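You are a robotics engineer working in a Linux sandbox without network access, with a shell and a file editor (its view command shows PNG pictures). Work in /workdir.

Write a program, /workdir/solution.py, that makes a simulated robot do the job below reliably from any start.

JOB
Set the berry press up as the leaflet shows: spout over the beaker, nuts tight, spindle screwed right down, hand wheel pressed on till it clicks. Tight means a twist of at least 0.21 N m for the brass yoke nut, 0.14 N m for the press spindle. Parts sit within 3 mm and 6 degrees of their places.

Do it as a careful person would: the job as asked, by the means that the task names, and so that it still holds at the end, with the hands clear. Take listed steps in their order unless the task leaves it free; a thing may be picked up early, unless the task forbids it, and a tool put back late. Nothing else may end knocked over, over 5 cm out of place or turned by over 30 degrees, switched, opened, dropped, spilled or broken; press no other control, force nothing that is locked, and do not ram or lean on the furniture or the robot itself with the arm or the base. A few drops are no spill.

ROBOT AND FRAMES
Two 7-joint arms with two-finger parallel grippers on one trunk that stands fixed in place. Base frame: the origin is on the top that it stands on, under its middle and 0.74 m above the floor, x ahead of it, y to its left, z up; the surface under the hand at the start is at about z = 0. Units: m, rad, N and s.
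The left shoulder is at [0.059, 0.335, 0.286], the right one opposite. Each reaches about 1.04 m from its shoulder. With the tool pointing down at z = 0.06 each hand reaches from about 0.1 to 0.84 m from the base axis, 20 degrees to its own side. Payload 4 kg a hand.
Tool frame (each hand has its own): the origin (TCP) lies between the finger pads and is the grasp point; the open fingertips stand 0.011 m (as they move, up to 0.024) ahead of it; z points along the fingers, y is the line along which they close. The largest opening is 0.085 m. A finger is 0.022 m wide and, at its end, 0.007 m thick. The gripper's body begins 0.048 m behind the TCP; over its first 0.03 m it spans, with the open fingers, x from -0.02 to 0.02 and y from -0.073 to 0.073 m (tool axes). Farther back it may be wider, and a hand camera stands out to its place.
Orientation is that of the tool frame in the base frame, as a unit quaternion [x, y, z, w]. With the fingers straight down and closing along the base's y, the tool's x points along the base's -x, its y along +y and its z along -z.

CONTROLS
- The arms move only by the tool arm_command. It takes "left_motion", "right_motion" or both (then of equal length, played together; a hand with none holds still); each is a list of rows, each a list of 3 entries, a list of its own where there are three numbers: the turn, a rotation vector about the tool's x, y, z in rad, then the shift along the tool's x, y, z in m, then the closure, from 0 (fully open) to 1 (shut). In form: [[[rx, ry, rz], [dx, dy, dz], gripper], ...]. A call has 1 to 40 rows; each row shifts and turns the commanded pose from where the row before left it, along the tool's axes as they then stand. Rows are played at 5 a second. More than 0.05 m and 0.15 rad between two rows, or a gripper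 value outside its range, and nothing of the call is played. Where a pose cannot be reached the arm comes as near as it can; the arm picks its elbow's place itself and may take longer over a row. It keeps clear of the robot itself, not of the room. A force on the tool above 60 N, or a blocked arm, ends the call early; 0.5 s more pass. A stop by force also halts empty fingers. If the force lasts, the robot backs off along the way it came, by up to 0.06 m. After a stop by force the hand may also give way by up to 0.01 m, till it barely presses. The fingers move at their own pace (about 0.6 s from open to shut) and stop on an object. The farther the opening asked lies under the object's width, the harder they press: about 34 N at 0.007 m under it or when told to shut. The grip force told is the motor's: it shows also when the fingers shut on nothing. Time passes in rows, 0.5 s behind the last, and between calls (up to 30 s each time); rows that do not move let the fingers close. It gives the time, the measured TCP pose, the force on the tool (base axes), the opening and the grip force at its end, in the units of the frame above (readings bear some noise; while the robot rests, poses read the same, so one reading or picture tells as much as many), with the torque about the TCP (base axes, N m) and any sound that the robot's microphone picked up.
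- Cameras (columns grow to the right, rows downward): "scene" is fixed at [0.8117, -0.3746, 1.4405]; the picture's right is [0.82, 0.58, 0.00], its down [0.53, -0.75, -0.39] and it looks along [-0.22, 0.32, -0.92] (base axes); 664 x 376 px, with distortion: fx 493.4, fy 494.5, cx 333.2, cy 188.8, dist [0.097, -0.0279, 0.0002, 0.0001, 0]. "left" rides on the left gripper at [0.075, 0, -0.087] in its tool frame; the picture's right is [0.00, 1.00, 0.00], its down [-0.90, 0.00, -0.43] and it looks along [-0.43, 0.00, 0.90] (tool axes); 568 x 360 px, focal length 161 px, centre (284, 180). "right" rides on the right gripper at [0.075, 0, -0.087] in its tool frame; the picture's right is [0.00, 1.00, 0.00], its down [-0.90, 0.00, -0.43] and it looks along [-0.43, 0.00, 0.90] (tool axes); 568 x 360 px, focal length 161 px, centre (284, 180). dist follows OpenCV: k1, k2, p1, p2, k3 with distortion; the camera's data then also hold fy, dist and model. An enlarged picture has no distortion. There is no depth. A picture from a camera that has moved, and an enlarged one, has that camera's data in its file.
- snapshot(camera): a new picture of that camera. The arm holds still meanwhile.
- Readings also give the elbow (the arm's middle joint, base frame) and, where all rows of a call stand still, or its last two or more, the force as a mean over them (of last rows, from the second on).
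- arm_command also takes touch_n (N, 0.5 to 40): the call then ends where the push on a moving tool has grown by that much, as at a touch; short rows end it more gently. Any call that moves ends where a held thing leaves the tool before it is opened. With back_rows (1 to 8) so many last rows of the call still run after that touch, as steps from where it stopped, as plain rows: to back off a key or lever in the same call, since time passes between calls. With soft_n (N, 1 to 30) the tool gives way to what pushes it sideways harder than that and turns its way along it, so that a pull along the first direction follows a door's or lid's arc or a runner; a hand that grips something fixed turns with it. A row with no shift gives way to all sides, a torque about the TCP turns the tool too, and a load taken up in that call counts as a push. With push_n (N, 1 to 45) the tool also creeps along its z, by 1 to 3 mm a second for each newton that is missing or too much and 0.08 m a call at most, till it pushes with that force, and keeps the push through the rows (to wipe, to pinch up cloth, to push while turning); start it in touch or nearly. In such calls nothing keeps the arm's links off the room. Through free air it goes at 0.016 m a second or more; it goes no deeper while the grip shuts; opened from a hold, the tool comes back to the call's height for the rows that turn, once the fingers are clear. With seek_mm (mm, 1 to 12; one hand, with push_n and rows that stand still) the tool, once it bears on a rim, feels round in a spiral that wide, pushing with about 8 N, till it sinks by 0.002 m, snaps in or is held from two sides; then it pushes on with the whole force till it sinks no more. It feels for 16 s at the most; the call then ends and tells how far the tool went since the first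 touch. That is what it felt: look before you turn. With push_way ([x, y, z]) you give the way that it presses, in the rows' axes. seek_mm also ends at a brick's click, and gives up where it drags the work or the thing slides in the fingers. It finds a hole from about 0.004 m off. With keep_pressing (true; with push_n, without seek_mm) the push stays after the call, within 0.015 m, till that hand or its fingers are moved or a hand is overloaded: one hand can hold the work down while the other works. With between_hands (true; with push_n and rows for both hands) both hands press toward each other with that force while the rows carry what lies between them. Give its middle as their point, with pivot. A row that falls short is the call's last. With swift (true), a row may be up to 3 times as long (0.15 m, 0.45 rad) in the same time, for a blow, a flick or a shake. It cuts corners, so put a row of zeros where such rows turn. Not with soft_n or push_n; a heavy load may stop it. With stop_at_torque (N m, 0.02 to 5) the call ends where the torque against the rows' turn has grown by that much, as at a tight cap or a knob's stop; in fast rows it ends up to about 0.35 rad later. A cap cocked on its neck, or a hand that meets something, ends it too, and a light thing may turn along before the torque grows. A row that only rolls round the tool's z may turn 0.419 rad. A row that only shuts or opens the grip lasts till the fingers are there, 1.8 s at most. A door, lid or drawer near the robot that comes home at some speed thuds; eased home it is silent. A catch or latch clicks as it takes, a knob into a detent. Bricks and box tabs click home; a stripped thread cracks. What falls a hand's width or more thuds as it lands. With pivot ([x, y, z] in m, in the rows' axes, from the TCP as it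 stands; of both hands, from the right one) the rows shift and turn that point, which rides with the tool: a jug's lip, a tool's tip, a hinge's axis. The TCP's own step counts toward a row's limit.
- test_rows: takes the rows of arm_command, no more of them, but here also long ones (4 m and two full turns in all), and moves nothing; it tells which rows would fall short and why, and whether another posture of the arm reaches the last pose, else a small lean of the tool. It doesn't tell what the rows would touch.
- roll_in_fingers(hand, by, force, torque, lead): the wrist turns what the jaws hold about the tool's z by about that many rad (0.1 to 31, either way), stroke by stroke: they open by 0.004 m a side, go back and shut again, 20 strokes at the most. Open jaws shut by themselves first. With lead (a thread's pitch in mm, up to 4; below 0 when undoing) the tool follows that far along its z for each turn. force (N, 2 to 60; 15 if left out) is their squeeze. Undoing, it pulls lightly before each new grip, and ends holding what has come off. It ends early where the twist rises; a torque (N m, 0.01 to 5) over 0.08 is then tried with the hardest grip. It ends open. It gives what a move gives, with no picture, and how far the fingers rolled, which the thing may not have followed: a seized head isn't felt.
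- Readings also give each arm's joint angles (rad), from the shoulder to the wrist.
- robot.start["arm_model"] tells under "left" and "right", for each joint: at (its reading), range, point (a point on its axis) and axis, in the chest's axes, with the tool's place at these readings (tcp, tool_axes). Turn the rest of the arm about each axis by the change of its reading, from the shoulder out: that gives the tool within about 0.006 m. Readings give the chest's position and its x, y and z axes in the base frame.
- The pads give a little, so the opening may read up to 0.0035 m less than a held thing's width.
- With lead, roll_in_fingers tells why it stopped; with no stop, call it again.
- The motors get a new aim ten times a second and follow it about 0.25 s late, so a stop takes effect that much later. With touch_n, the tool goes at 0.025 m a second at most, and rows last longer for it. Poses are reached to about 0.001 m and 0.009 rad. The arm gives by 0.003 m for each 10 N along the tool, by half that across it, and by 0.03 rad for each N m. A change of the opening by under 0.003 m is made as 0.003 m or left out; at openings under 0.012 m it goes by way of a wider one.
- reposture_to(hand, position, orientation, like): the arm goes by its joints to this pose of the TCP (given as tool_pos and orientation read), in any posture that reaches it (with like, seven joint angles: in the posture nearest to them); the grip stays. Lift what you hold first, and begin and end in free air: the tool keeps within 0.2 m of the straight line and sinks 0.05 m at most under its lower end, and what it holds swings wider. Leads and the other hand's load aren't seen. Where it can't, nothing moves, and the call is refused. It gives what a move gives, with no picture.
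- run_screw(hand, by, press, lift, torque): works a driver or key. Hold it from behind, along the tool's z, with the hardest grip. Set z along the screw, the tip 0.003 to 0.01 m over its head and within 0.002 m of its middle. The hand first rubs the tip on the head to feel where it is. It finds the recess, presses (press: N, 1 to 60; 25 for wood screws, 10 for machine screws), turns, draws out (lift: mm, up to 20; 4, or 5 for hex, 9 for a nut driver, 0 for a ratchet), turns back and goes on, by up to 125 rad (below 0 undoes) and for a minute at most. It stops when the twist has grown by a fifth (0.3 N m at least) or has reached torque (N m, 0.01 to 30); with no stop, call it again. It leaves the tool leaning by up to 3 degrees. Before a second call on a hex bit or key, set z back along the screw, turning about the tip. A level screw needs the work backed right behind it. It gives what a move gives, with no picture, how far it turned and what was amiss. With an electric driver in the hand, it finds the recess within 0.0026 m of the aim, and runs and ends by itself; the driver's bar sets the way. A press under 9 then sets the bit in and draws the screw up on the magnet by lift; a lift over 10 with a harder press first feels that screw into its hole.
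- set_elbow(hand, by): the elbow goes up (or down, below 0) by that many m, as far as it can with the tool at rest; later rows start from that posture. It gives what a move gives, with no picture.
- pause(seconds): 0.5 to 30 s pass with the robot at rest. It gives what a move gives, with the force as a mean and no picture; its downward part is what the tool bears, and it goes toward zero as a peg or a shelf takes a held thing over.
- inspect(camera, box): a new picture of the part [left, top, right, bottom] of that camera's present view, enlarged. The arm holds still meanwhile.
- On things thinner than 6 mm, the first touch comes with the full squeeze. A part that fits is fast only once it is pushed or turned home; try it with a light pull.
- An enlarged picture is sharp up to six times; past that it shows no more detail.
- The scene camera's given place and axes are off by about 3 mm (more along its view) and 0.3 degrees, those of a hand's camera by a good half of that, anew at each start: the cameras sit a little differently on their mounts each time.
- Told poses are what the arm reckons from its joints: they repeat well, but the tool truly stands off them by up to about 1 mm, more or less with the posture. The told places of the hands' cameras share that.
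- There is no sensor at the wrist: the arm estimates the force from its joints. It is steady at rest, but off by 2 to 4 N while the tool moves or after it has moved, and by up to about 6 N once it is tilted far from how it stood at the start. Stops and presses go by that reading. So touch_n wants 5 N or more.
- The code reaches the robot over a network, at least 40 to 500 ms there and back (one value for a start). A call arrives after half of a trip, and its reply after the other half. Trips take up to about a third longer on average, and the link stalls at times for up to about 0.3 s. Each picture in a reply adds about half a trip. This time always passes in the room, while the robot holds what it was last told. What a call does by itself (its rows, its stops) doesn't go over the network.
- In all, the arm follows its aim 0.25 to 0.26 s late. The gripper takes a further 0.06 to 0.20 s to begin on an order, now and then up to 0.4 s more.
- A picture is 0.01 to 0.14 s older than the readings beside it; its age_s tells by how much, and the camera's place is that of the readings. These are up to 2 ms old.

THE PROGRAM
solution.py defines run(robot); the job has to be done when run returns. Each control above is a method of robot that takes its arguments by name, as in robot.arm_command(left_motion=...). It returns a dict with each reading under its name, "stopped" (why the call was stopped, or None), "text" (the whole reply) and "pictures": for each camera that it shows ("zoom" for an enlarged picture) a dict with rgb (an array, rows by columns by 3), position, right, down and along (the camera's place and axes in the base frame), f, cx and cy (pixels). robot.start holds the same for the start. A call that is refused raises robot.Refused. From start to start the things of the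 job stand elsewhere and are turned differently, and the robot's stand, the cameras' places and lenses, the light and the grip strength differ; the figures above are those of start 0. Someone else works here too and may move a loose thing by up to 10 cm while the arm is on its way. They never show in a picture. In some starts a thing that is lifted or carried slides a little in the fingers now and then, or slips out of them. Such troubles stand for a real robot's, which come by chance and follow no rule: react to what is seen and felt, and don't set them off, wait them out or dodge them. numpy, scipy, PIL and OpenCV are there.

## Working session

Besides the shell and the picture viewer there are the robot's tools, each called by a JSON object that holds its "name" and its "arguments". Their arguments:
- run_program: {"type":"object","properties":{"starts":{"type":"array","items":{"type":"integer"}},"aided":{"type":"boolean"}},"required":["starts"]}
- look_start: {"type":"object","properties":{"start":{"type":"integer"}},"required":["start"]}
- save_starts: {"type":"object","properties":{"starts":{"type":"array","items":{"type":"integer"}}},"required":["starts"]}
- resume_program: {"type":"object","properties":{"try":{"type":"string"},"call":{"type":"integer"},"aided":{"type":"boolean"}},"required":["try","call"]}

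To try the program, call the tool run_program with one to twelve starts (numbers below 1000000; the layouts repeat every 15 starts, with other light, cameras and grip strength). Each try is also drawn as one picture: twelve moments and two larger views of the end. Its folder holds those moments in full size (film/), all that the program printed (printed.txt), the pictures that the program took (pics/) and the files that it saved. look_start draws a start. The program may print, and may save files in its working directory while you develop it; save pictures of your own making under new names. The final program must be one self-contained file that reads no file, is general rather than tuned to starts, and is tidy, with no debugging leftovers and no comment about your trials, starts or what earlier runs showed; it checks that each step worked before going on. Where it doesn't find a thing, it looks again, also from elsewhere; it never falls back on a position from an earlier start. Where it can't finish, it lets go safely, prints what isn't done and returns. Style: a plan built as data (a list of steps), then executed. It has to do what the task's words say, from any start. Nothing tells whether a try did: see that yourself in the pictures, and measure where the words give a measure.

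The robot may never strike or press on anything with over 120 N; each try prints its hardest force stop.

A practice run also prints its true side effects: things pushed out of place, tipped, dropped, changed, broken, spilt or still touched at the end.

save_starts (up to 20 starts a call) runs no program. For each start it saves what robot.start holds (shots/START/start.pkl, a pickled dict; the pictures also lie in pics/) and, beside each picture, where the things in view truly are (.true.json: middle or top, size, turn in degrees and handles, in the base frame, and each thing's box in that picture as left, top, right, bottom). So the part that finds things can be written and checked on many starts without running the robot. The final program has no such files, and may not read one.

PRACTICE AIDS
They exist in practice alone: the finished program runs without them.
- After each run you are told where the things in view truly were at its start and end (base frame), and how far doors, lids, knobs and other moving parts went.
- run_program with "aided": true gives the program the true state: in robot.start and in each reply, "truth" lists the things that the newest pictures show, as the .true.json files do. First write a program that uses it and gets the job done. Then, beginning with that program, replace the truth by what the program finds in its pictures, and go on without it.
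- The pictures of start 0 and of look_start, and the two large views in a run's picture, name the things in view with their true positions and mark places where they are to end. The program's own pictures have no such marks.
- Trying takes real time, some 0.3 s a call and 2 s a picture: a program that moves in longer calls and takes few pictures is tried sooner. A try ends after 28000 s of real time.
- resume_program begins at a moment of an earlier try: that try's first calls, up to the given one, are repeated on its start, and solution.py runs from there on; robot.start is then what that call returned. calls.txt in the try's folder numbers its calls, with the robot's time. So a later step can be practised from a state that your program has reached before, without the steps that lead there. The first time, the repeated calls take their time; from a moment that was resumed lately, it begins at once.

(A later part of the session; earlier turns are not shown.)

```bash
cd /workdir && cat src/d_arm.py
```

```text
# ---------------------------------------------------------------------------------------------
# One arm: its reach, its outline, its moves and its camera
# ---------------------------------------------------------------------------------------------

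UPPER_ARM, FOREARM, HAND_LENGTH = 0.4208, 0.3143, 0.3095
ELBOW = 0.076
FULL_OPENING = 0.0851
LENS = rigid([0.075, 0, -0.087, 0, -0.4445, 0]) @ at(yaw=np.pi / 2)
WIDE_BOX = [70, 0, 498, 271]
TOUCH = 6.0


def hand_boxes(opening):
    """Corners of boxes (tool frame) round what the hand hides from its own camera."""
    tip, half = fingertip(opening), opening / 2
    boxes = [(np.array([-0.04, -0.04, -0.15]), np.array([0.03, 0.04, -0.055]))]
    for wide, y0, y1, z0, z1 in ((0.012, half - 0.001, half + 0.013, tip - 0.04, tip + 0.001),
                                 (0.020, half - 0.006, half + 0.032, tip - 0.06, tip - 0.037),
                                 (0.020, 0.0, 0.07, -0.09, tip - 0.055)):
        boxes.append((np.array([-wide, y0, z0]), np.array([wide, y1, z1])))
        boxes.append((np.array([-wide, -y1, z0]), np.array([wide, -y0, z1])))
    return boxes


def hand_balls(opening):
    """Balls (tool frame: x, y, z, radius) that fill the hand and its camera."""
    tip, half = fingertip(opening), opening / 2
    finger = [(x, half + radius, tip - back, radius) for x in (-0.0075, 0, 0.0075)
              for back, radius in ((0.0035, 0.0035), (0.011, 0.004), (0.02, 0.005), (0.03, 0.006))]
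    finger += [(0, half + 0.011, tip - 0.044, 0.016), (0, half + 0.018, tip - 0.056, 0.016),
               (0, 0.034 + 0.55 * half, -0.06, 0.017), (0, 0.052 + 0.1 * half, -0.085, 0.015)]
    body = [(0, 0, -z, 0.039) for z in np.arange(0.085, 0.33, 0.03)]
    body += [(0.083, 0, -0.095, 0.024), (0.055, 0, -0.11, 0.016), (-0.04, 0, -0.088, 0.02)]
    body += [(0.06, y, -0.14, 0.025) for y in (-0.028, 0, 0.028)]
    finger = np.array(finger)
    return np.vstack([finger, finger * [1, -1, 1, 1], body])


def finger_edges(eye):
    """Edge points (tool frame) of the open fingers' pads."""
    edges = []
    for side in (1, -1):
        face = [[0.0119, side * y, z] for y, z in ((0.0435, 0.006), (0.0489, 0.006), (0.0489, -0.0273), (0.0435, -0.0273))]
        edges += [stroke(a, b, count) for a, b, count in zip(face, face[1:] + face[:1], (5, 12, 5, 12))]
        edges.append(stroke([-0.0101, side * 0.0426, 0.006], [-0.0101, side * 0.0426, -0.0273]))
    return np.vstack(edges)


def placed(poses, balls):
    """Balls given in the frame(s) of poses, in the outer frame."""
    centres = carry(poses, balls[:, :3])
    return np.concatenate([centres, np.broadcast_to(balls[:, 3:], centres.shape[:-1] + (1,))], -1)


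def link_balls(shoulder, elbows, wrists):
    """Balls along the upper arm and the forearm, with larger ones at the elbow and the wrist."""
    elbows, wrists = elbows[..., None, :], wrists[..., None, :]
    centres = np.concatenate([shoulder + np.linspace(0.45, 1, 6)[:, None] * (elbows - shoulder),
                              elbows + np.linspace(0.15, 1, 7)[:, None] * (wrists - elbows)], -2)
    radii = np.array([0.052] * 4 + [0.062, ELBOW, 0.062] + [0.052] * 5 + [0.058])
    return np.concatenate([centres, np.broadcast_to(radii[:, None], centres.shape[:-1] + (1,))], -1)


def tool_pose(stances):
    """Pose(s) from stances: x, y, z, the lean about two level axes that turn with the tool, and its heading."""
    stances = np.asarray(stances, float)
    return rigid(stances * [1, 1, 1, 0, 0, 1]) @ rigid(stances * [0, 0, 0, 1, 1, 0]) @ DOWN


def between(stances, step=0.02, turn=0.1, eased=False):
    """Stances along the straight legs from each stance to the next, the first one left out."""
    legs = []
    for start, end in zip(stances, stances[1:]):
        way = end - start
        count = max(norm(way[:3]) / step, (norm(way[3:5]) + abs(way[5])) / turn, 1)
        pace = np.ones(int(np.ceil(count)))
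        if eased:
            pace = np.r_[0.4, pace, 0.4]
        legs.append(start + np.cumsum(pace)[:, None] / pace.sum() * way)
    return np.vstack(legs)


class Chain:
    """An arm's joints, to foresee where the robot will put its elbow."""

    def __init__(self, model, chest):
        self.zero, self.limits = np.array(model["at"]), np.array(model["range"])
        self.points, self.axes = carry(chest, model["point"]), np.array(model["axis"]) @ chest[:3, :3].T
        self.tool = chest @ frame_from(*model["tool_axes"], model["tcp"])
        self.twists = np.zeros((7, 4, 4))
        self.twists[:, :3, :3] = np.cross(np.eye(3), self.axes[:, None])
        self.twists[:, :3, 3] = np.cross(self.points, self.axes)

    def place(self, angles):
        """The tool's pose, a point on each joint's axis, and how the tool moves with each joint."""
        change = (angles - self.zero)[:, None, None]
        turns = np.eye(4) + np.sin(change) * self.twists + (1 - np.cos(change)) * (self.twists @ self.twists)
        links = np.array(list(itertools.accumulate(turns, np.matmul)))
        tool, points = links[-1] @ self.tool, carry(links, self.points[:, None])[:, 0]
        axes = (links[:, :3, :3] @ self.axes[..., None])[..., 0]
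        return tool, points, np.vstack([np.cross(axes, tool[:3, 3] - points).T, axes.T])

    def slack(self, angles):
        return np.minimum(angles - self.limits[:, 0], self.limits[:, 1] - angles).min()

    def track(self, angles, poses):
        """Follow the poses with the least joint motion: angles, elbows and wrists; None beyond the arm's range."""
        found, least = [], min(0.04, self.slack(angles) - 0.03)
        for pose in poses:
            for _ in range(2):
                tool, points, slopes = self.place(angles)
                error = np.r_[pose[:3, 3] - tool[:3, 3], np.cross(tool[:3, :3].T, pose[:3, :3].T).sum(0) / 2]
                angles = angles + slopes.T @ np.linalg.solve(slopes @ slopes.T + 1e-4 * np.eye(6), error)
            if self.slack(angles) < least or norm(error[:3]) > 0.015:
                return None
            found.append((angles, points[3], points[5]))
        return [np.array(column) for column in zip(*found)]

    def swings(self, angles):
        """The angles as the elbow swings to either side with the tool at rest."""
        pose = self.place(angles)[0]
        yield angles
        for side, now in ((1, angles), (-1, angles)):
            for _ in range(16):
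                slopes = self.place(now)[2]
                free = np.linalg.svd(slopes)[2][-1]
                tracked = self.track(now + 0.08 * side * free * np.sign(np.linalg.det([*slopes, free])), [pose])
                if tracked is None:
                    break
                now = tracked[0][0]
                yield now

    def rolled(self, angles, turn):
        """The angles once the tool has rolled by turn, or as far as the wrist lets it."""
        for _ in range(8):
            tracked = self.track(angles, [self.place(angles)[0] @ at(yaw=turn / 8)])
            angles = tracked[0][0] if tracked else angles
        return angles


class Arm:
    def __init__(self, robot, readings, name):
        self.robot, self.readings, self.name = robot, readings, name
        self.side = 1 if name == "left" else -1
        self.shoulder = np.array([0.059, 0.33 * self.side, 0.286])
        self.chain = Chain(readings["arm_model"][name], frame_from(*readings["chest axes"], readings["chest position"]))
        self.lens = LENS
        self.closure = 0.0
        self.rest = None
        self.load = self.grip = self.held = None

    # What it reads

    def reading(self, name):
        return np.asarray(self.readings[f"{self.name}_{name}"], float)

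    @property
    def pose(self):
        return frame_from(*Rotation.from_quat(self.reading("orientation")).as_matrix().T, self.reading("tool_pos"))

    @property
    def opening(self):
        return float(self.reading("opening"))

    @property
    def angles(self):
        return self.reading("joint angles")

    def holds(self):
        return abs(self.opening - self.grip.width) < 0.004 and self.opening > self.grip.width / 2

    def body(self):
        """The arm as a thing that is in the other arm's way."""
        tool, points, _ = self.chain.place(self.angles)
        hand = carry(tool, [[0.02, 0, -0.13], [0, 0, -0.04]])
        rods = [rod(points[1], points[3], 0.06), rod(points[3], points[5], 0.06), rod(points[5], hand[0], 0.055),
                rod(*hand, 0.09)]
        return Thing(Kind("arm", 9.0, 9.0, rods), np.eye(4))

    # What it can reach

    def wrist(self, poses):
        return poses[..., :3, 3] - HAND_LENGTH * poses[..., :3, 2]

    def bearing(self, poses):
        way = self.wrist(poses) - self.shoulder
        return np.arctan2(way[..., 1], way[..., 0])

    def elbow(self, poses):
        """Where the elbow is when it is at its highest."""
        way = self.wrist(poses) - self.shoulder
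        length = norm(way, axis=-1, keepdims=True)
        over = UP - way[..., 2:] * way / length ** 2
        ahead = np.minimum((UPPER_ARM ** 2 - FOREARM ** 2 + length ** 2) / (2 * length), UPPER_ARM)
        return (self.shoulder + ahead * way / length
                + np.sqrt(UPPER_ARM ** 2 - ahead ** 2) * over / norm(over, axis=-1, keepdims=True))

    def stance(self, poses, heading=None):
        """The stance(s) of pose(s), with the heading nearest to the one given, or to an untwisted wrist."""
        upright = poses[..., 2, :3] * [1, -1, -1]
        sine = np.hypot(upright[..., 0], upright[..., 1]) + 1e-12
        stances = np.zeros(poses.shape[:-2] + (6,))
        stances[..., 3:5] = upright[..., [1, 0]] * [1, -1] * (np.arctan2(sine, upright[..., 2]) / sine)[..., None]
        middle = self.bearing(poses) if heading is None else heading
        stances[..., 5] = middle + wrap(yaw_of(poses @ DOWN @ rigid(-stances)) - middle)
        stances[..., :3] = poses[..., :3, 3]
        return stances

    def present(self):
        return self.stance(self.pose, self.bearing(self.pose) - self.side * self.angles[6])

    def twist(self, stances):
        return stances[..., 5] - self.bearing(tool_pose(stances))

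    def reach(self, poses):
        """How far the arm is from the ends of its reach at each pose, in about metres; below 0 is beyond them."""
        way = self.wrist(poses) - self.shoulder
        forearm = self.wrist(poses) - self.elbow(poses)
        bend = np.arccos(np.clip((forearm * poses[..., :3, 2]).sum(-1) / norm(forearm, axis=-1), -1, 1))
        length = norm(way, axis=-1)
        return np.min([0.727 - length, length - 0.265, norm(way[..., :2], axis=-1) - 0.13, 0.2 * (1.98 - bend)], axis=0)

    def ease(self, stances):
        """Like reach, with the wrist's twist counted in."""
        return np.minimum(self.reach(tool_pose(stances)), 0.1 * (2.7 - abs(self.twist(stances))))

    def within_reach(self, stance):
        """The stance, leaned about the TCP by as little as brings it into reach."""
        pose = tool_pose(stance)
        leans = np.array(sorted(span(0.35, 0.025), key=abs))
        swing = at(*stance[:3], self.bearing(pose))
        poses = swing @ rigid(lattice(ry=leans)) @ inverse(swing) @ pose
        return self.stance(poses[np.minimum(self.reach(poses), 0.004).argmax()], stance[5])

    def rows(self, stances):
        poses = np.concatenate([[self.pose], tool_pose(stances)])
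        steps = inverse(poses[:-1]) @ poses[1:]
        return [[turn.tolist(), step[:3, 3].tolist(), self.closure] for turn, step in zip(turn_of(steps), steps)]

    def can_follow(self, stances):
        """Whether the robot's own check lets the arm go through these stances."""
        path = between([self.present(), *stances], step=0.12, turn=0.4)[:40]
        try:
            return "every row is in reach" in self.robot.test_rows(**{f"{self.name}_motion": self.rows(path)})
        except self.robot.Refused:
            return False

    # How it moves

    def call(self, control, **arguments):
        """Use one of the robot's controls, and keep track of the load."""
        try:
            reply = getattr(self.robot, control)(**arguments)
        except self.robot.Refused as refusal:
            raise Trouble(f"{control} was refused: {refusal}") from refusal
        self.readings.update(reply)
        if self.load:
            self.load.pose = self.pose @ self.held
            if not self.holds() or "left the tool" in (reply.get("stopped") or ""):
                thing, self.load = self.load, None
                thing.pose, thing.dropped = level(thing.pose, 0.0), True
                raise Lost(f"the {thing.kind.name} slipped out of the fingers")
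        return reply

    def play(self, rows, **options):
        for first in range(0, len(rows), 40):
            reply = self.call("arm_command", **{f"{self.name}_motion": rows[first:first + 40]}, **options)
            if reply["stopped"]:
                break
        return reply

    def still(self, count=1):
        return [[[0, 0, 0], [0, 0, 0], self.closure]] * count

    def follow(self, stances, step=0.04, slack=0.003, short=0.005, **options):
        """Go through the stances in free air, and mend what is left over at the end if it is more than slack."""
        goal = tool_pose(stances[-1])
        path = between([self.present(), *stances], step, 0.14, eased=True)
        for _ in range(4):
            for piece in np.array_split(path, (len(path) + 38) // 39):
                stopped = self.play(self.rows(piece) + self.still(), **options)["stopped"]
                if stopped:
                    raise Lost(f"the {self.name} arm met something on its way: {stopped}")
            error = inverse(self.pose) @ goal
            left_over = norm(error[:3, 3]) + 0.08 * norm(turn_of(error))
            if left_over < slack or left_over > 0.03:
                break
            path = between([self.present(), stances[-1]], 0.01, 0.05)
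        if left_over > short:
            raise Trouble(f"the {self.name} arm fell short")

    def glide(self, pose, step=0.02, **options):
        """Go straight to a pose near by."""
        self.follow([self.stance(pose, self.present()[5])], step, **options)

    def withdraw(self, pose, step=0.015):
        """Go straight to a pose near by, leaning as far as the reach asks."""
        self.follow([self.within_reach(self.stance(pose, self.present()[5]))], step, short=0.03)

    def sink(self, depth, force=TOUCH, step=0.0015):
        """Go straight down by depth at most; tells whether something was touched on the way."""
        count = int(np.ceil(depth / step))
        row = [[0, 0, 0], (self.pose[2, :3] * -depth / count).tolist(), self.closure]
        return bool(self.play([row] * count, touch_n=force)["stopped"])

    def bear_down(self, force, rows=8, **options):
        return self.play(self.still(rows), push_n=force, push_way=(-self.pose[2, :3]).tolist(), **options)

    def set_fingers(self, opening, wait=True):
        self.closure = float(np.clip(1 - opening / FULL_OPENING, 0, 1))
        if wait:
            self.play(self.still(2))

    def reposture(self, angles):
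        """Swing the elbow, so that the tool stands as before with these joint angles."""
        if norm(angles - self.angles) > 0.05:
            self.call("reposture_to", hand=self.name, position=self.reading("tool_pos").tolist(),
                      orientation=self.reading("orientation").tolist(), like=angles.tolist())

    def unwind(self):
        """Turn the shoulder back where it stands turned over, if the upper arm is about upright."""
        mirrored = self.angles * [1, -1, 1, 1, 1, 1, 1] - np.pi * np.sign(self.angles) * [1, 0, 1, 0, 0, 0, 0]
        if norm(mirrored) < norm(self.angles) - 0.4 and abs(self.angles[1]) < 0.2:
            self.reposture(mirrored)

    # What it sees

    def calibrate(self, picture):
        """Find where the camera sits on the hand, from a picture of the open fingers."""
        steps = span(0.006, 0.001)
        shift, support = fit_edges([View(picture, np.eye(4))], finger_edges, lambda x: [inverse(LENS @ rigid(x))],
                                   [0.003] * 3 + [0] * 3, lattice(x=steps, y=steps, z=steps), 0.001)
        if support > 0.7:
            self.lens = LENS @ rigid(shift)
        return support > 0.7

    def view(self, picture, screens=()):
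        return View(picture, self.pose @ self.lens, self.pose, self.opening, screens)

    def would_see(self, poses, points):
        """Which share of the points the camera would see past the hand and its load, at each pose of the tool."""
        blank = {"rgb": np.zeros((360, 568, 3)), "f": 170.0, "cx": 284, "cy": 180}
        view = View(blank, self.lens, np.eye(4), self.opening, [Thing(self.load.kind, self.held)])
        seen = carry(inverse(poses @ self.lens), points)
        return view.shows(seen.reshape(-1, 3)).reshape(seen.shape[:2]).mean(1)

    def look(self, points=None, margin=0.0, screens=()):
        """An enlarged picture that holds the points (base frame) with a margin round them, or a wide one."""
        box = WIDE_BOX
        if points is not None:
            seen = carry(inverse(self.pose @ self.lens), points)
            spots = np.array([284, 180]) + 161.1 * seen[:, :2] / np.maximum(seen[:, 2:], 0.01)
            border = 161.1 * 1.3 * margin / max(seen[:, 2].mean(), 0.01)
            low, high = spots.min(0) - border, spots.max(0) + border
            half = np.clip(max((high - low) / [568, 360]), 1 / 6, 0.9) * np.array([284, 180])
            middle = np.clip((low + high) / 2, half, [568, 360] - half)
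            box = [int(round(v)) for v in (*(middle - half), *(middle + half))]
        return self.view(self.call("inspect", camera=self.name, box=box)["pictures"]["zoom"], screens)
```

```bash
cd /workdir && cat src/g_measure.py; cat dev/x_topple.py; cat dev/harness.py
```

```text
# ---------------------------------------------------------------------------------------------
# Measuring things from close by
# ---------------------------------------------------------------------------------------------

def fit_standing(views, thing, search, edges=None, turn=0.0, sink=0.0006):
    """The pose of an upright thing, within search of where it is thought to be, and how sure that is."""
    edges = edges or thing.kind.edges
    steps = span(search, max(0.001, search / 12))
    trials = lattice(x=steps, y=steps, rz=span(turn, 0.025))
    middle = thing.points(edges).mean(0) if not turn else thing.pose[:3, 3]
    return fit_pose(views, edges, thing.pose, [search, search, sink, 0, 0, turn], trials, at(*middle),
                    max(0.0012, search / 10))


def fit_seated(views, thing, edges):
    """The pose of a part that has been set on its seat."""
    if thing.kind is PAN:
        return fit_pan(views, thing, 0.004)
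    return fit_standing(views, thing, 0.005, edges, 0.0 if thing.kind.round else 0.15)


def fit_fallen(views, thing, edges=None):
    """The pose of a part that may stand as it should, or have come down askew on something."""
    edges, turn = edges or thing.kind.edges, 0.0 if thing.kind.round else 0.15
    seated = fit_seated(views, thing, edges)
    steps, tilts = span(0.021, 0.003), span(0.2, 0.2)
    trials = lattice(x=steps, y=steps, z=np.arange(-0.015, 0.034, 0.003), rx=tilts, ry=tilts, rz=span(turn, 0.15))
    axes = at(*thing.points(edges).mean(0))
    pose, _ = fit_pose(views, edges, thing.pose, [0.02, 0.02, 0.02, 0.2, 0.2, turn], trials, axes, 0.003)
    askew = fit_pose(views, edges, pose, [0.002, 0.002, 0.002, 0.05, 0.05, turn / 3], None, axes)
    return askew if askew[1] > seated[1] + 0.15 else seated


def showing_spout(views, pose):
    return [view for view in views if len(visible_edges(view, inverse(view.camera) @ pose, spout_edges)) > 25]


def fit_pan(views, thing, search, all_round=False):
    """The pan's pose, from its rim and then its spout; all_round, the spout has to be found unless it is hidden."""
    pose, _ = fit_standing(views, thing, search, rim_edges)
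    doubtful = all_round and showing_spout(views, pose)
    for turn, half, sure in [(0, 0.12, 0.42)] + all_round * [(0, np.pi, 0.5), (np.pi, np.pi, 0.5)]:
        guess = pose @ at(yaw=turn)
        if showing_spout(views, guess):
            turned, support = fit_pose(showing_spout(views, guess), spout_edges, guess, [0, 0, 0, 0, 0, 0.1],
                                       lattice(rz=span(half, 0.01)))
            if support > sure:
                pose, doubtful = turned, False
                break
    return (pose, 0.0) if doubtful else fit_pose(views, PAN.edges, pose, [0.002, 0.002, 0.0006, 0, 0, 0.03])


def resting(places, holder):
    """How the spindle comes to rest on the table and the holder's foot, with its middle and heading at places."""
    stations = np.array([0.003, 0.01, 0.018, 0.026, 0.034, 0.044, 0.054, 0.062, 0.068, 0.074, 0.079, 0.086, 0.093])
    under = carry(inverse(holder.pose) @ places, np.outer(stations - 0.048, [1, 0, 0]))
    heights = spindle_radius(stations) + 0.008 * (abs(under).max(-1) < 0.0405)
    levers = stations - SPINDLE_BALANCE
    behind, ahead = levers < 0, levers > 0
    slopes = (heights[:, None, ahead] - heights[:, behind, None]) / (levers[ahead] - levers[behind, None])
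    rises = (heights[:, behind, None] - slopes * levers[behind, None]).reshape(len(places), -1)
    slope = slopes.reshape(rises.shape)[np.arange(len(places)), rises.argmax(1)]
    lying = np.zeros((len(places), 6))
    lying[:, 2], lying[:, 4] = rises.max(1) + (0.048 - SPINDLE_BALANCE) * slope, np.pi / 2 - np.arctan(slope)
    return places @ rigid(lying) @ at(z=-0.048, yaw=np.pi)


def steeliness(view, relatives):
    """For each pose of the spindle, how much bluer the picture is inside its outline than just outside."""
    eye = inverse(relatives[len(relatives) // 2])[:3, 3]
    side = np.cross(UP, eye) / np.hypot(*eye[:2])
    stations = np.r_[np.linspace(0.003, 0.075, 12), 0.082, 0.087, 0.092]
    axis, radii = np.outer(stations, UP), spindle_radius(stations)
    inner = [axis + np.outer(share * radii, side) for share in (-0.45, 0, 0.45)]
    outer = [axis + np.outer(sign * (radii + 0.004), side) for sign in (-1, 1)]
    outer += [np.outer([-wide, 0, wide], side) + z * UP for wide, z in ((0.0, -0.005), (0.008, 0.104))]
    inner, outer = (view.sample(view.blueness, view.pixels(carry(relatives, np.vstack(points)))).mean(1)
                    for points in (inner, outer))
    return inner - outer


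def fit_lying(views, thing, search):
    """The pose of the spindle as it lies, by its colour and then by its edges; a wide search tries it both ways round."""
    steps = span(search, max(0.001, search / 8))
    moves = rigid(lattice(x=steps, y=steps, rz=span(22 * search, max(0.02, 2.5 * search))))
    fits = []
    for turn in (0, np.pi) if search > 0.01 else (0,):
        poses = resting(SPINDLE.place(thing.pose) @ at(yaw=turn) @ moves, thing.beneath)
        scores = np.zeros(len(poses))
        for view in views:
            relatives = inverse(view.camera) @ poses
            edges = visible_edges(view, relatives[len(poses) // 2], spindle_outline)
            if len(edges):
                scores += 0.6 * view.agreement(relatives, edges, search / 16) + 2 * steeliness(view, relatives)
        fits.append((poses[scores.argmax()], scores.max() / len(views)))
    pose, support = max(fits, key=lambda fit: fit[1])
    trials = lattice(x=span(0.005, 0.0005), y=span(0.001, 0.0005), z=span(0.001, 0.001), rz=span(0.02, 0.02))
    return fit_pose(views, spindle_edges, pose, [0.003, 0.001, 0.0006, 0, 0.006, 0.015], trials,
                    raised(SPINDLE.place(pose), 0.011), 0.001)[0], support


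def try_toppled(views, thing, search):
    """Rough poses of a round part on its side, best first, with their scores; a wide search tries all headings."""
    kind, steps = thing.kind, span(search, search / 6)
    turns = ALL_ROUND[::2] if search > 0.01 else [0]
    moves = rigid(lattice(x=steps, y=steps, rz=span(min(0.2, 15 * search), min(0.1, 7.5 * search)))) @ kind.toppled
    places = [kind.place(thing.pose) @ at(yaw=turn) for turn in turns]
    trials = [best_trial(views, kind.side_edges, place @ kind.toppled, place @ moves, search / 16) for place in places]
    return sorted(trials, key=lambda trial: -trial[1])


def fit_toppled(views, thing, search):
    kind, leeway = thing.kind, [0.002, 0.002, 0.0006, 0, 0, 0.06]
    return max((fit_pose(views, kind.side_edges, pose, leeway, None, kind.place(pose), 0.0015)
                for pose, _ in try_toppled(views, thing, search)[:4]), key=lambda fit: fit[1])


def fit_loose(views, thing, search):
    if thing.kind is PAN:
        return fit_pan(views, thing, search, all_round=True)
    if lean_of(thing.pose) > 1:
        return (fit_lying if thing.kind is SPINDLE else fit_toppled)(views, thing, search)
    if thing.kind is SPINDLE:
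        return fit_standing(views, thing, search, head_edges)
    return fit_standing(views, thing, search, turn=0 if thing.kind.round else 10 * search)


def locate(views, thing, search):
    """Put a loose thing's pose right from some views."""
    pose, support = fit_loose(views, thing, search)
    if support < thing.kind.sure:
        raise thing.missed(f"the {thing.kind.name} is not where it was seen")
    thing.pose = pose


def fit_load(view, load):
    """The pose of a thing between the pads: where it was, or slid and swung a little."""
    pads = view.tool @ at(z=fingertip(view.opening) - 0.008)
    turn = 0.09 if load.kind is PAN else 0.0
    snug = fit_pose([view], load.kind.edges, load.pose, [0.001, 0.0004, 0.0004, 0.005, 0.01, 0.01 + turn],
                    lattice(x=span(0.002, 0.001), rz=span(turn, 0.01)), pads)
    steps = span(0.012, 0.001)
    slid = fit_pose([view], load.kind.edges, snug[0] if snug[1] > 0.4 else load.pose,
                    [0.004, 0.0004, 0.004, 0.02, 0.08, 0.02 + turn],
                    lattice(x=steps, z=steps[::2], ry=span(0.2, 0.04)), pads)
    return slid if slid[1] > snug[1] + 0.08 else snug


def measure_load(arm):
    """Find how the load sits in the fingers; tells whether it was found."""
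    load = arm.load
    pose, support = fit_load(arm.look(load.points(), 0.013), load)
    if support >= load.kind.sure:
        load.pose, arm.held = pose, inverse(arm.pose) @ pose
    return support >= load.kind.sure




# ---- practice only: lay round parts on their sides before their steps, to try the recovery
import os
_rng = np.random.default_rng(int.from_bytes(os.urandom(4), 'little'))
_do = Put.do
def _do2(step, job):
    thing = job.parts[step.part]; K = thing.kind
    if K.side_edges and _S['step'] not in _S.setdefault('tried', set()):
        _S['tried'].add(_S['step'])
        job.rest(); planner = Planner(job.room, thing); way = None
        for spot in job.free_spots(thing):
            for yaw in _rng.permutation(ALL_ROUND[::2]):
                ways = planner.ways(thing.pose, at(*spot, yaw=yaw) @ K.toppled, False)
                way = ways and planner.first_that_works(ways[:3], HOVER, [])
                if way: break
            if way: break
        if way:
            job.take(way, thing); job.lay_down(way.arm, way.goal); job.rest()
            T = job.arms[0].robot.snapshot(camera='scene').get('truth') or []
            _log('TOPPLE', K.name, 'heading', np.degrees(yaw_of(K.place(way.goal))).round(0), K.place(way.goal)[:2, 3], [(t['centre'], t['tilt']) for t in T if t['name'].split()[-1] == K.name.split()[-1]])
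            thing.pose, thing.dropped = at(*(spot[:2] + _rng.uniform(-.07, .07, 2))), True
            raise Lost('practice: toppled')
        _log('TOPPLE no way', K.name)
    return _do(step, job)
Put.do = _do2
_FULL[:] = [s for i, s in enumerate(_FULL) if i in (0, 1, 2, 3, 4, 5, 6)]
ATTEMPTS = 4
def carry_out(step, job, _c=carry_out):
    try: _c(step, job)
    except Trouble as t:
        _log('GAVE UP', step.words)
        if step.part != 'beaker': raise
        job.free_hands()


# ================= development harness (not part of the final program) =================
import pickle, time, traceback, sys
np.set_printoptions(precision=4, suppress=True, linewidth=200)
_S = dict(job=None, n=0, calls=0, truth=[])
_KINDS = {k: v for k, v in list(globals().items()) if isinstance(v, Kind)}
def _kname(kind): return next(k for k, v in _KINDS.items() if v is kind)
def _log(*a):
    j = _S['job']
    with open('log.txt', 'a') as f: print(f"[{_S['calls']:3d} {j.readings['t'] if j else 0:6.1f}]", *a, file=f)
import builtins
def print(*a, **k):
    if k: return builtins.print(*a, **k)
    _log('PRINT', *a)
    if sys.exc_info()[0]:
        _log('  at', ' < '.join(f.name for f in traceback.extract_tb(sys.exc_info()[2])[::-1] if not f.name.startswith('_')), *[f'{x.name[0]} {x.present().round(3)} q {x.angles.round(2)}' for x in _S['job'].arms if x.rest is None or norm(x.present() - x.rest) > .02])
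    if not a[0].startswith(('done', 'NOT')): builtins.print(_S.get('step'), *a)
class _Proxy:
    def __init__(s, robot, start): s._r = robot; s.start = start; s.Refused = robot.Refused
    def __getattr__(s, name):
        def call(**k):
            _S['calls'] += 1
            r = getattr(s._r, name)(**k)
            if r.get('truth'): _S['truth'] = r['truth']
            extra = [l for l in r['text'].split('\n') if not l.startswith(('left_', 'right_', 'chest', 't:')) and 'joints allow a turn' not in l]
            if name == 'test_rows':
                if 'every row is in reach' not in r: _log('TEST', r['text'][:300].replace('\n', ' | '))
            elif name not in ('inspect', 'snapshot') and ([l for l in extra if not l.startswith(('stops so far', 'hardest press'))] or r['stopped']):
                extra = [l.replace('the force on the tool changed by as much as was asked', 'TOUCH').split('; the commanded pose')[0] for l in extra]
                h = k.get('hand') or ('left' if 'left_motion' in k else 'right')
                _log('  said', name, h[0], ' | '.join(extra)[:260], 'F', r[h + '_wrist_force'], 'z', r[h + '_tool_pos'][2], *(['elb', r[h + '_elbow'], 'q7', r[h + '_joint angles'][6], r[h + '_tool_pos'][:2], r[h + '_opening'], r[h + '_moment']] if name == 'roll_in_fingers' else []))
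            return r
        return call
def _pack(v): return dict(png=cv2.imencode('.png', v.rgb)[1], focal=v.focal, centre=v.centre, bend=v.bend, camera=v.camera, tool=v.tool, opening=v.opening, screens=[], more=dict(depths=v.depths))
def _save(tag, views, **k):
    _S['n'] += 1
    pickle.dump(dict(tag=tag, views=[_pack(v) for v in views], truth=_S['truth'], **k), open(f"fit{_S['n']:03d}.pkl", 'wb'))
    return _S['n']
def _err(kind, pose):
    c = carry(pose, [[0, {FRAME: -0.035, PAN: -0.0135}.get(kind, 0), kind.height / 2]])[0]
    ts = [t for t in _S['truth'] if t['name'].split()[-1] == kind.name.split()[-1]]
    if not ts: return ''
    t = min(ts, key=lambda t: norm(t['centre'] - c))
    a = '' if kind.round else ' yaw %.1f' % np.degrees(wrap((yaw_of(pose) - np.radians(t['yaw'])) * len(kind.turns)) / len(kind.turns))
    return f"err {np.round((c - t['centre']) * 1000, 1)}{a} tilt {np.degrees(lean_of(pose)):.1f}/{t['tilt']}"
def _caller():
    n = sys._getframe(2).f_code.co_name
    return {'fit_loose': 'locate', 'fit_seated': 'check_seat'}.get(n, n)
def _wrap_fit(name):
    f = globals()[name]
    def g(views, thing, *a, **k):
        _S['depth'] = _S.get('depth', 0) + 1
        pose, s = f(views, thing, *a, **k); _S['depth'] -= 1
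        if not _S['depth'] and _caller() != 'bear_out':
            n = _save(name, views, kind=_kname(thing.kind), guess=thing.pose, pose=pose, support=s, step=_S.get('step'), caller=_caller())
            _log(f"  fit{n} {_caller()} {thing.kind.name} s={s:.2f} moved {np.round((pose[:3,3]-thing.pose[:3,3])*1000,1)} {np.degrees(norm(turn_of(inverse(pose)@thing.pose))):.1f}deg", _err(thing.kind, pose))
        return pose, s
    globals()[name] = g
for _n in ('fit_standing', 'fit_pan', 'fit_lying', 'fit_fallen', 'fit_toppled'): _wrap_fit(_n)
_look = Arm.look
def _look2(s, *a, **k): _S['view'] = _look(s, *a, **k); return _S['view']
Arm.look = _look2
_fl = fit_load
def fit_load(*a):
    r = _fl(*a); _S['sup'] = r[1]; return r
_ml = measure_load
def measure_load(arm, *a, **k):
    before, held = arm.load.pose, arm.held; ok = _ml(arm, *a, **k)
    n = _save('load', [_S['view']], kind=_kname(arm.load.kind), guess=before, pose=arm.load.pose, ok=ok, step=_S.get('step'), caller='load', nominal=inverse(arm.grip.pose))
    p = at(z=fingertip(arm.opening) - .008); d = inverse(p) @ arm.held @ arm.grip.pose @ p
    _log(f"  fit{n} load {arm.load.kind.name} ok={ok} {_S['sup']:.2f} open {arm.opening:.4f} off {np.round(d[:3,3]*1000,1)} {np.degrees(turn_of(d)).round(1)}", _err(arm.load.kind, arm.load.pose))
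    return ok
_fp = Job.find_parts
def _fp2(s, survey):
    _fp(s, survey); n = _save('survey', survey.views, things={k: t.pose for k, t in s.parts.items()}, fixtures=[t.pose for t in s.fixtures])
    _log('survey', n, 'wall', s.fixtures[2].pose[:2, 3], np.degrees(yaw_of(s.fixtures[2].pose)).round(1))
    for k, t in s.parts.items(): _log('    ', k, t.pose[:2, 3], _err(t.kind, t.pose))
Job.find_parts = _fp2
_take = Job.take
def _take2(s, way, thing):
    _log(f"take {thing.kind.name} {way.arm.name} cost {way.cost:.2f} grasp {way.arm.stance(way.grasp(thing))} goal {way.arm.stance(way.goal @ way.grip.pose)}")
    _take(s, way, thing); _log(f"  held {way.arm.opening:.4f} F {way.arm.reading('wrist_force')}")
Job.take = _take2
_lg = Job.let_go
def _lg2(arm):
    if arm.load: _log(f"  let go at z {arm.load.pose[2,3]:.4f} F {arm.reading('wrist_force')}")
    _lg(arm)
Job.let_go = staticmethod(_lg2)
_sink = Arm.sink
def _sink2(s, *a, **k):
    hit = _sink(s, *a, **k); _log(f"  sank hit={hit} z {(s.load.pose if s.load else s.pose)[2,3]:.4f}"); return hit
Arm.sink = _sink2
_rp = Arm.reposture
def _rp2(s, angles):
    e, t, p = s.reading('elbow'), s.readings['t'], s.pose; _rp(s, angles)
    if s.readings['t'] > t: _log(f"  tuck {s.name} {e} -> {s.reading('elbow')} off {abs(s.angles - angles).max():.2f} tool {1000 * norm(s.pose - p):.1f} in {s.readings['t'] - t:.1f}s", *([s.chain.place(s.chain.rolled(s.angles, 1.5))[1][3]] if sys._getframe(1).f_code.co_name == 'stand_over' else []))
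Arm.reposture = _rp2
_co = carry_out
def carry_out(step, job):
    i = PLAN.index(step) if False else [s is step for s in _FULL].index(True); _S['step'] = i
    pickle.dump(dict(parts={k: (t.pose, t.fitted, t.examined) for k, t in job.parts.items()}, fixtures=[(_kname(t.kind), t.pose) for t in job.fixtures], ground=job.free_ground,
                     arms=[(a.lens, a.rest, a.closure) for a in job.arms], start={k: job.start[k] for k in ('arm_model', 'chest position', 'chest axes')}, calls=_S['calls'], step=i), open(f'state{i}.pkl', 'wb'))
    _log(f'STEP {i} {step.words} (real {time.time() - _S["t0"]:.0f})')
    _co(step, job)
_FULL = list(PLAN)
_init = Job.__init__
def _init2(s, robot): _init(s, robot); _S['job'] = s
Job.__init__ = _init2
_run = run
def run(robot):
    _S.update(t0=time.time(), n=0, calls=0); start = dict(robot.start); first = 0
    if _RESUME:
        st = pickle.load(open(_RESUME, 'rb')); start.update(st['start']); first = st['step']; _S['calls'] = st['calls']
        def ready(s):
            s.fixtures = [Thing(_KINDS[k], p) for k, p in st['fixtures']]
            s.leaflet, s.wall = s.fixtures[1:]
            for k, v in st['parts'].items(): s.parts[k].pose, s.parts[k].fitted, s.parts[k].examined = v
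            s.room.things = s.fixtures + list(s.parts.values()); s.free_ground = st['ground']
            for a, v in zip(s.arms, st['arms']): a.lens, a.rest, a.closure = v
        Job.get_ready = ready
    PLAN[:] = _FULL[first:_LAST]
    _run(_Proxy(robot, start)); _log(f'END (real {time.time() - _S["t0"]:.0f})')
    T = robot.snapshot(camera='scene').get('truth') or []; F = [t for t in T if t['name'].endswith('frame')]
    if F:
        P = at(*F[0]['centre'][:2], 0, np.radians(F[0]['yaw'])) @ at(y=.035); out = []
        want = dict(beaker=(0, -.088, .0425), pan=(0, -.0135, .0935), basket=(0, 0, .1265), plate=(0, 0, .153), block=(0, 0, .166), yoke=(0, 0, .211), nut=(.078, 0, .2245), spindle=(0, 0, .231), wheel=(0, 0, .2755))
        for t in T:
            k = t['name'].split()[-1]
            if k in want:
                c = carry(inverse(P), [t['centre']])[0]; c[0] = abs(c[0]) if k == 'nut' else c[0]; e = (c - want[k]) * 1000
                out.append(f"{k[:3]} {norm(e[:2]):.1f}/{e[2]:.0f}" + (f"/{np.degrees(wrap(np.radians(t['yaw'] - F[0]['yaw']))):.0f}d" if k == 'pan' else '') + (f" t{t['tilt']}" if t['tilt'] else ''))
        _log('FINAL', ' '.join(out))
```

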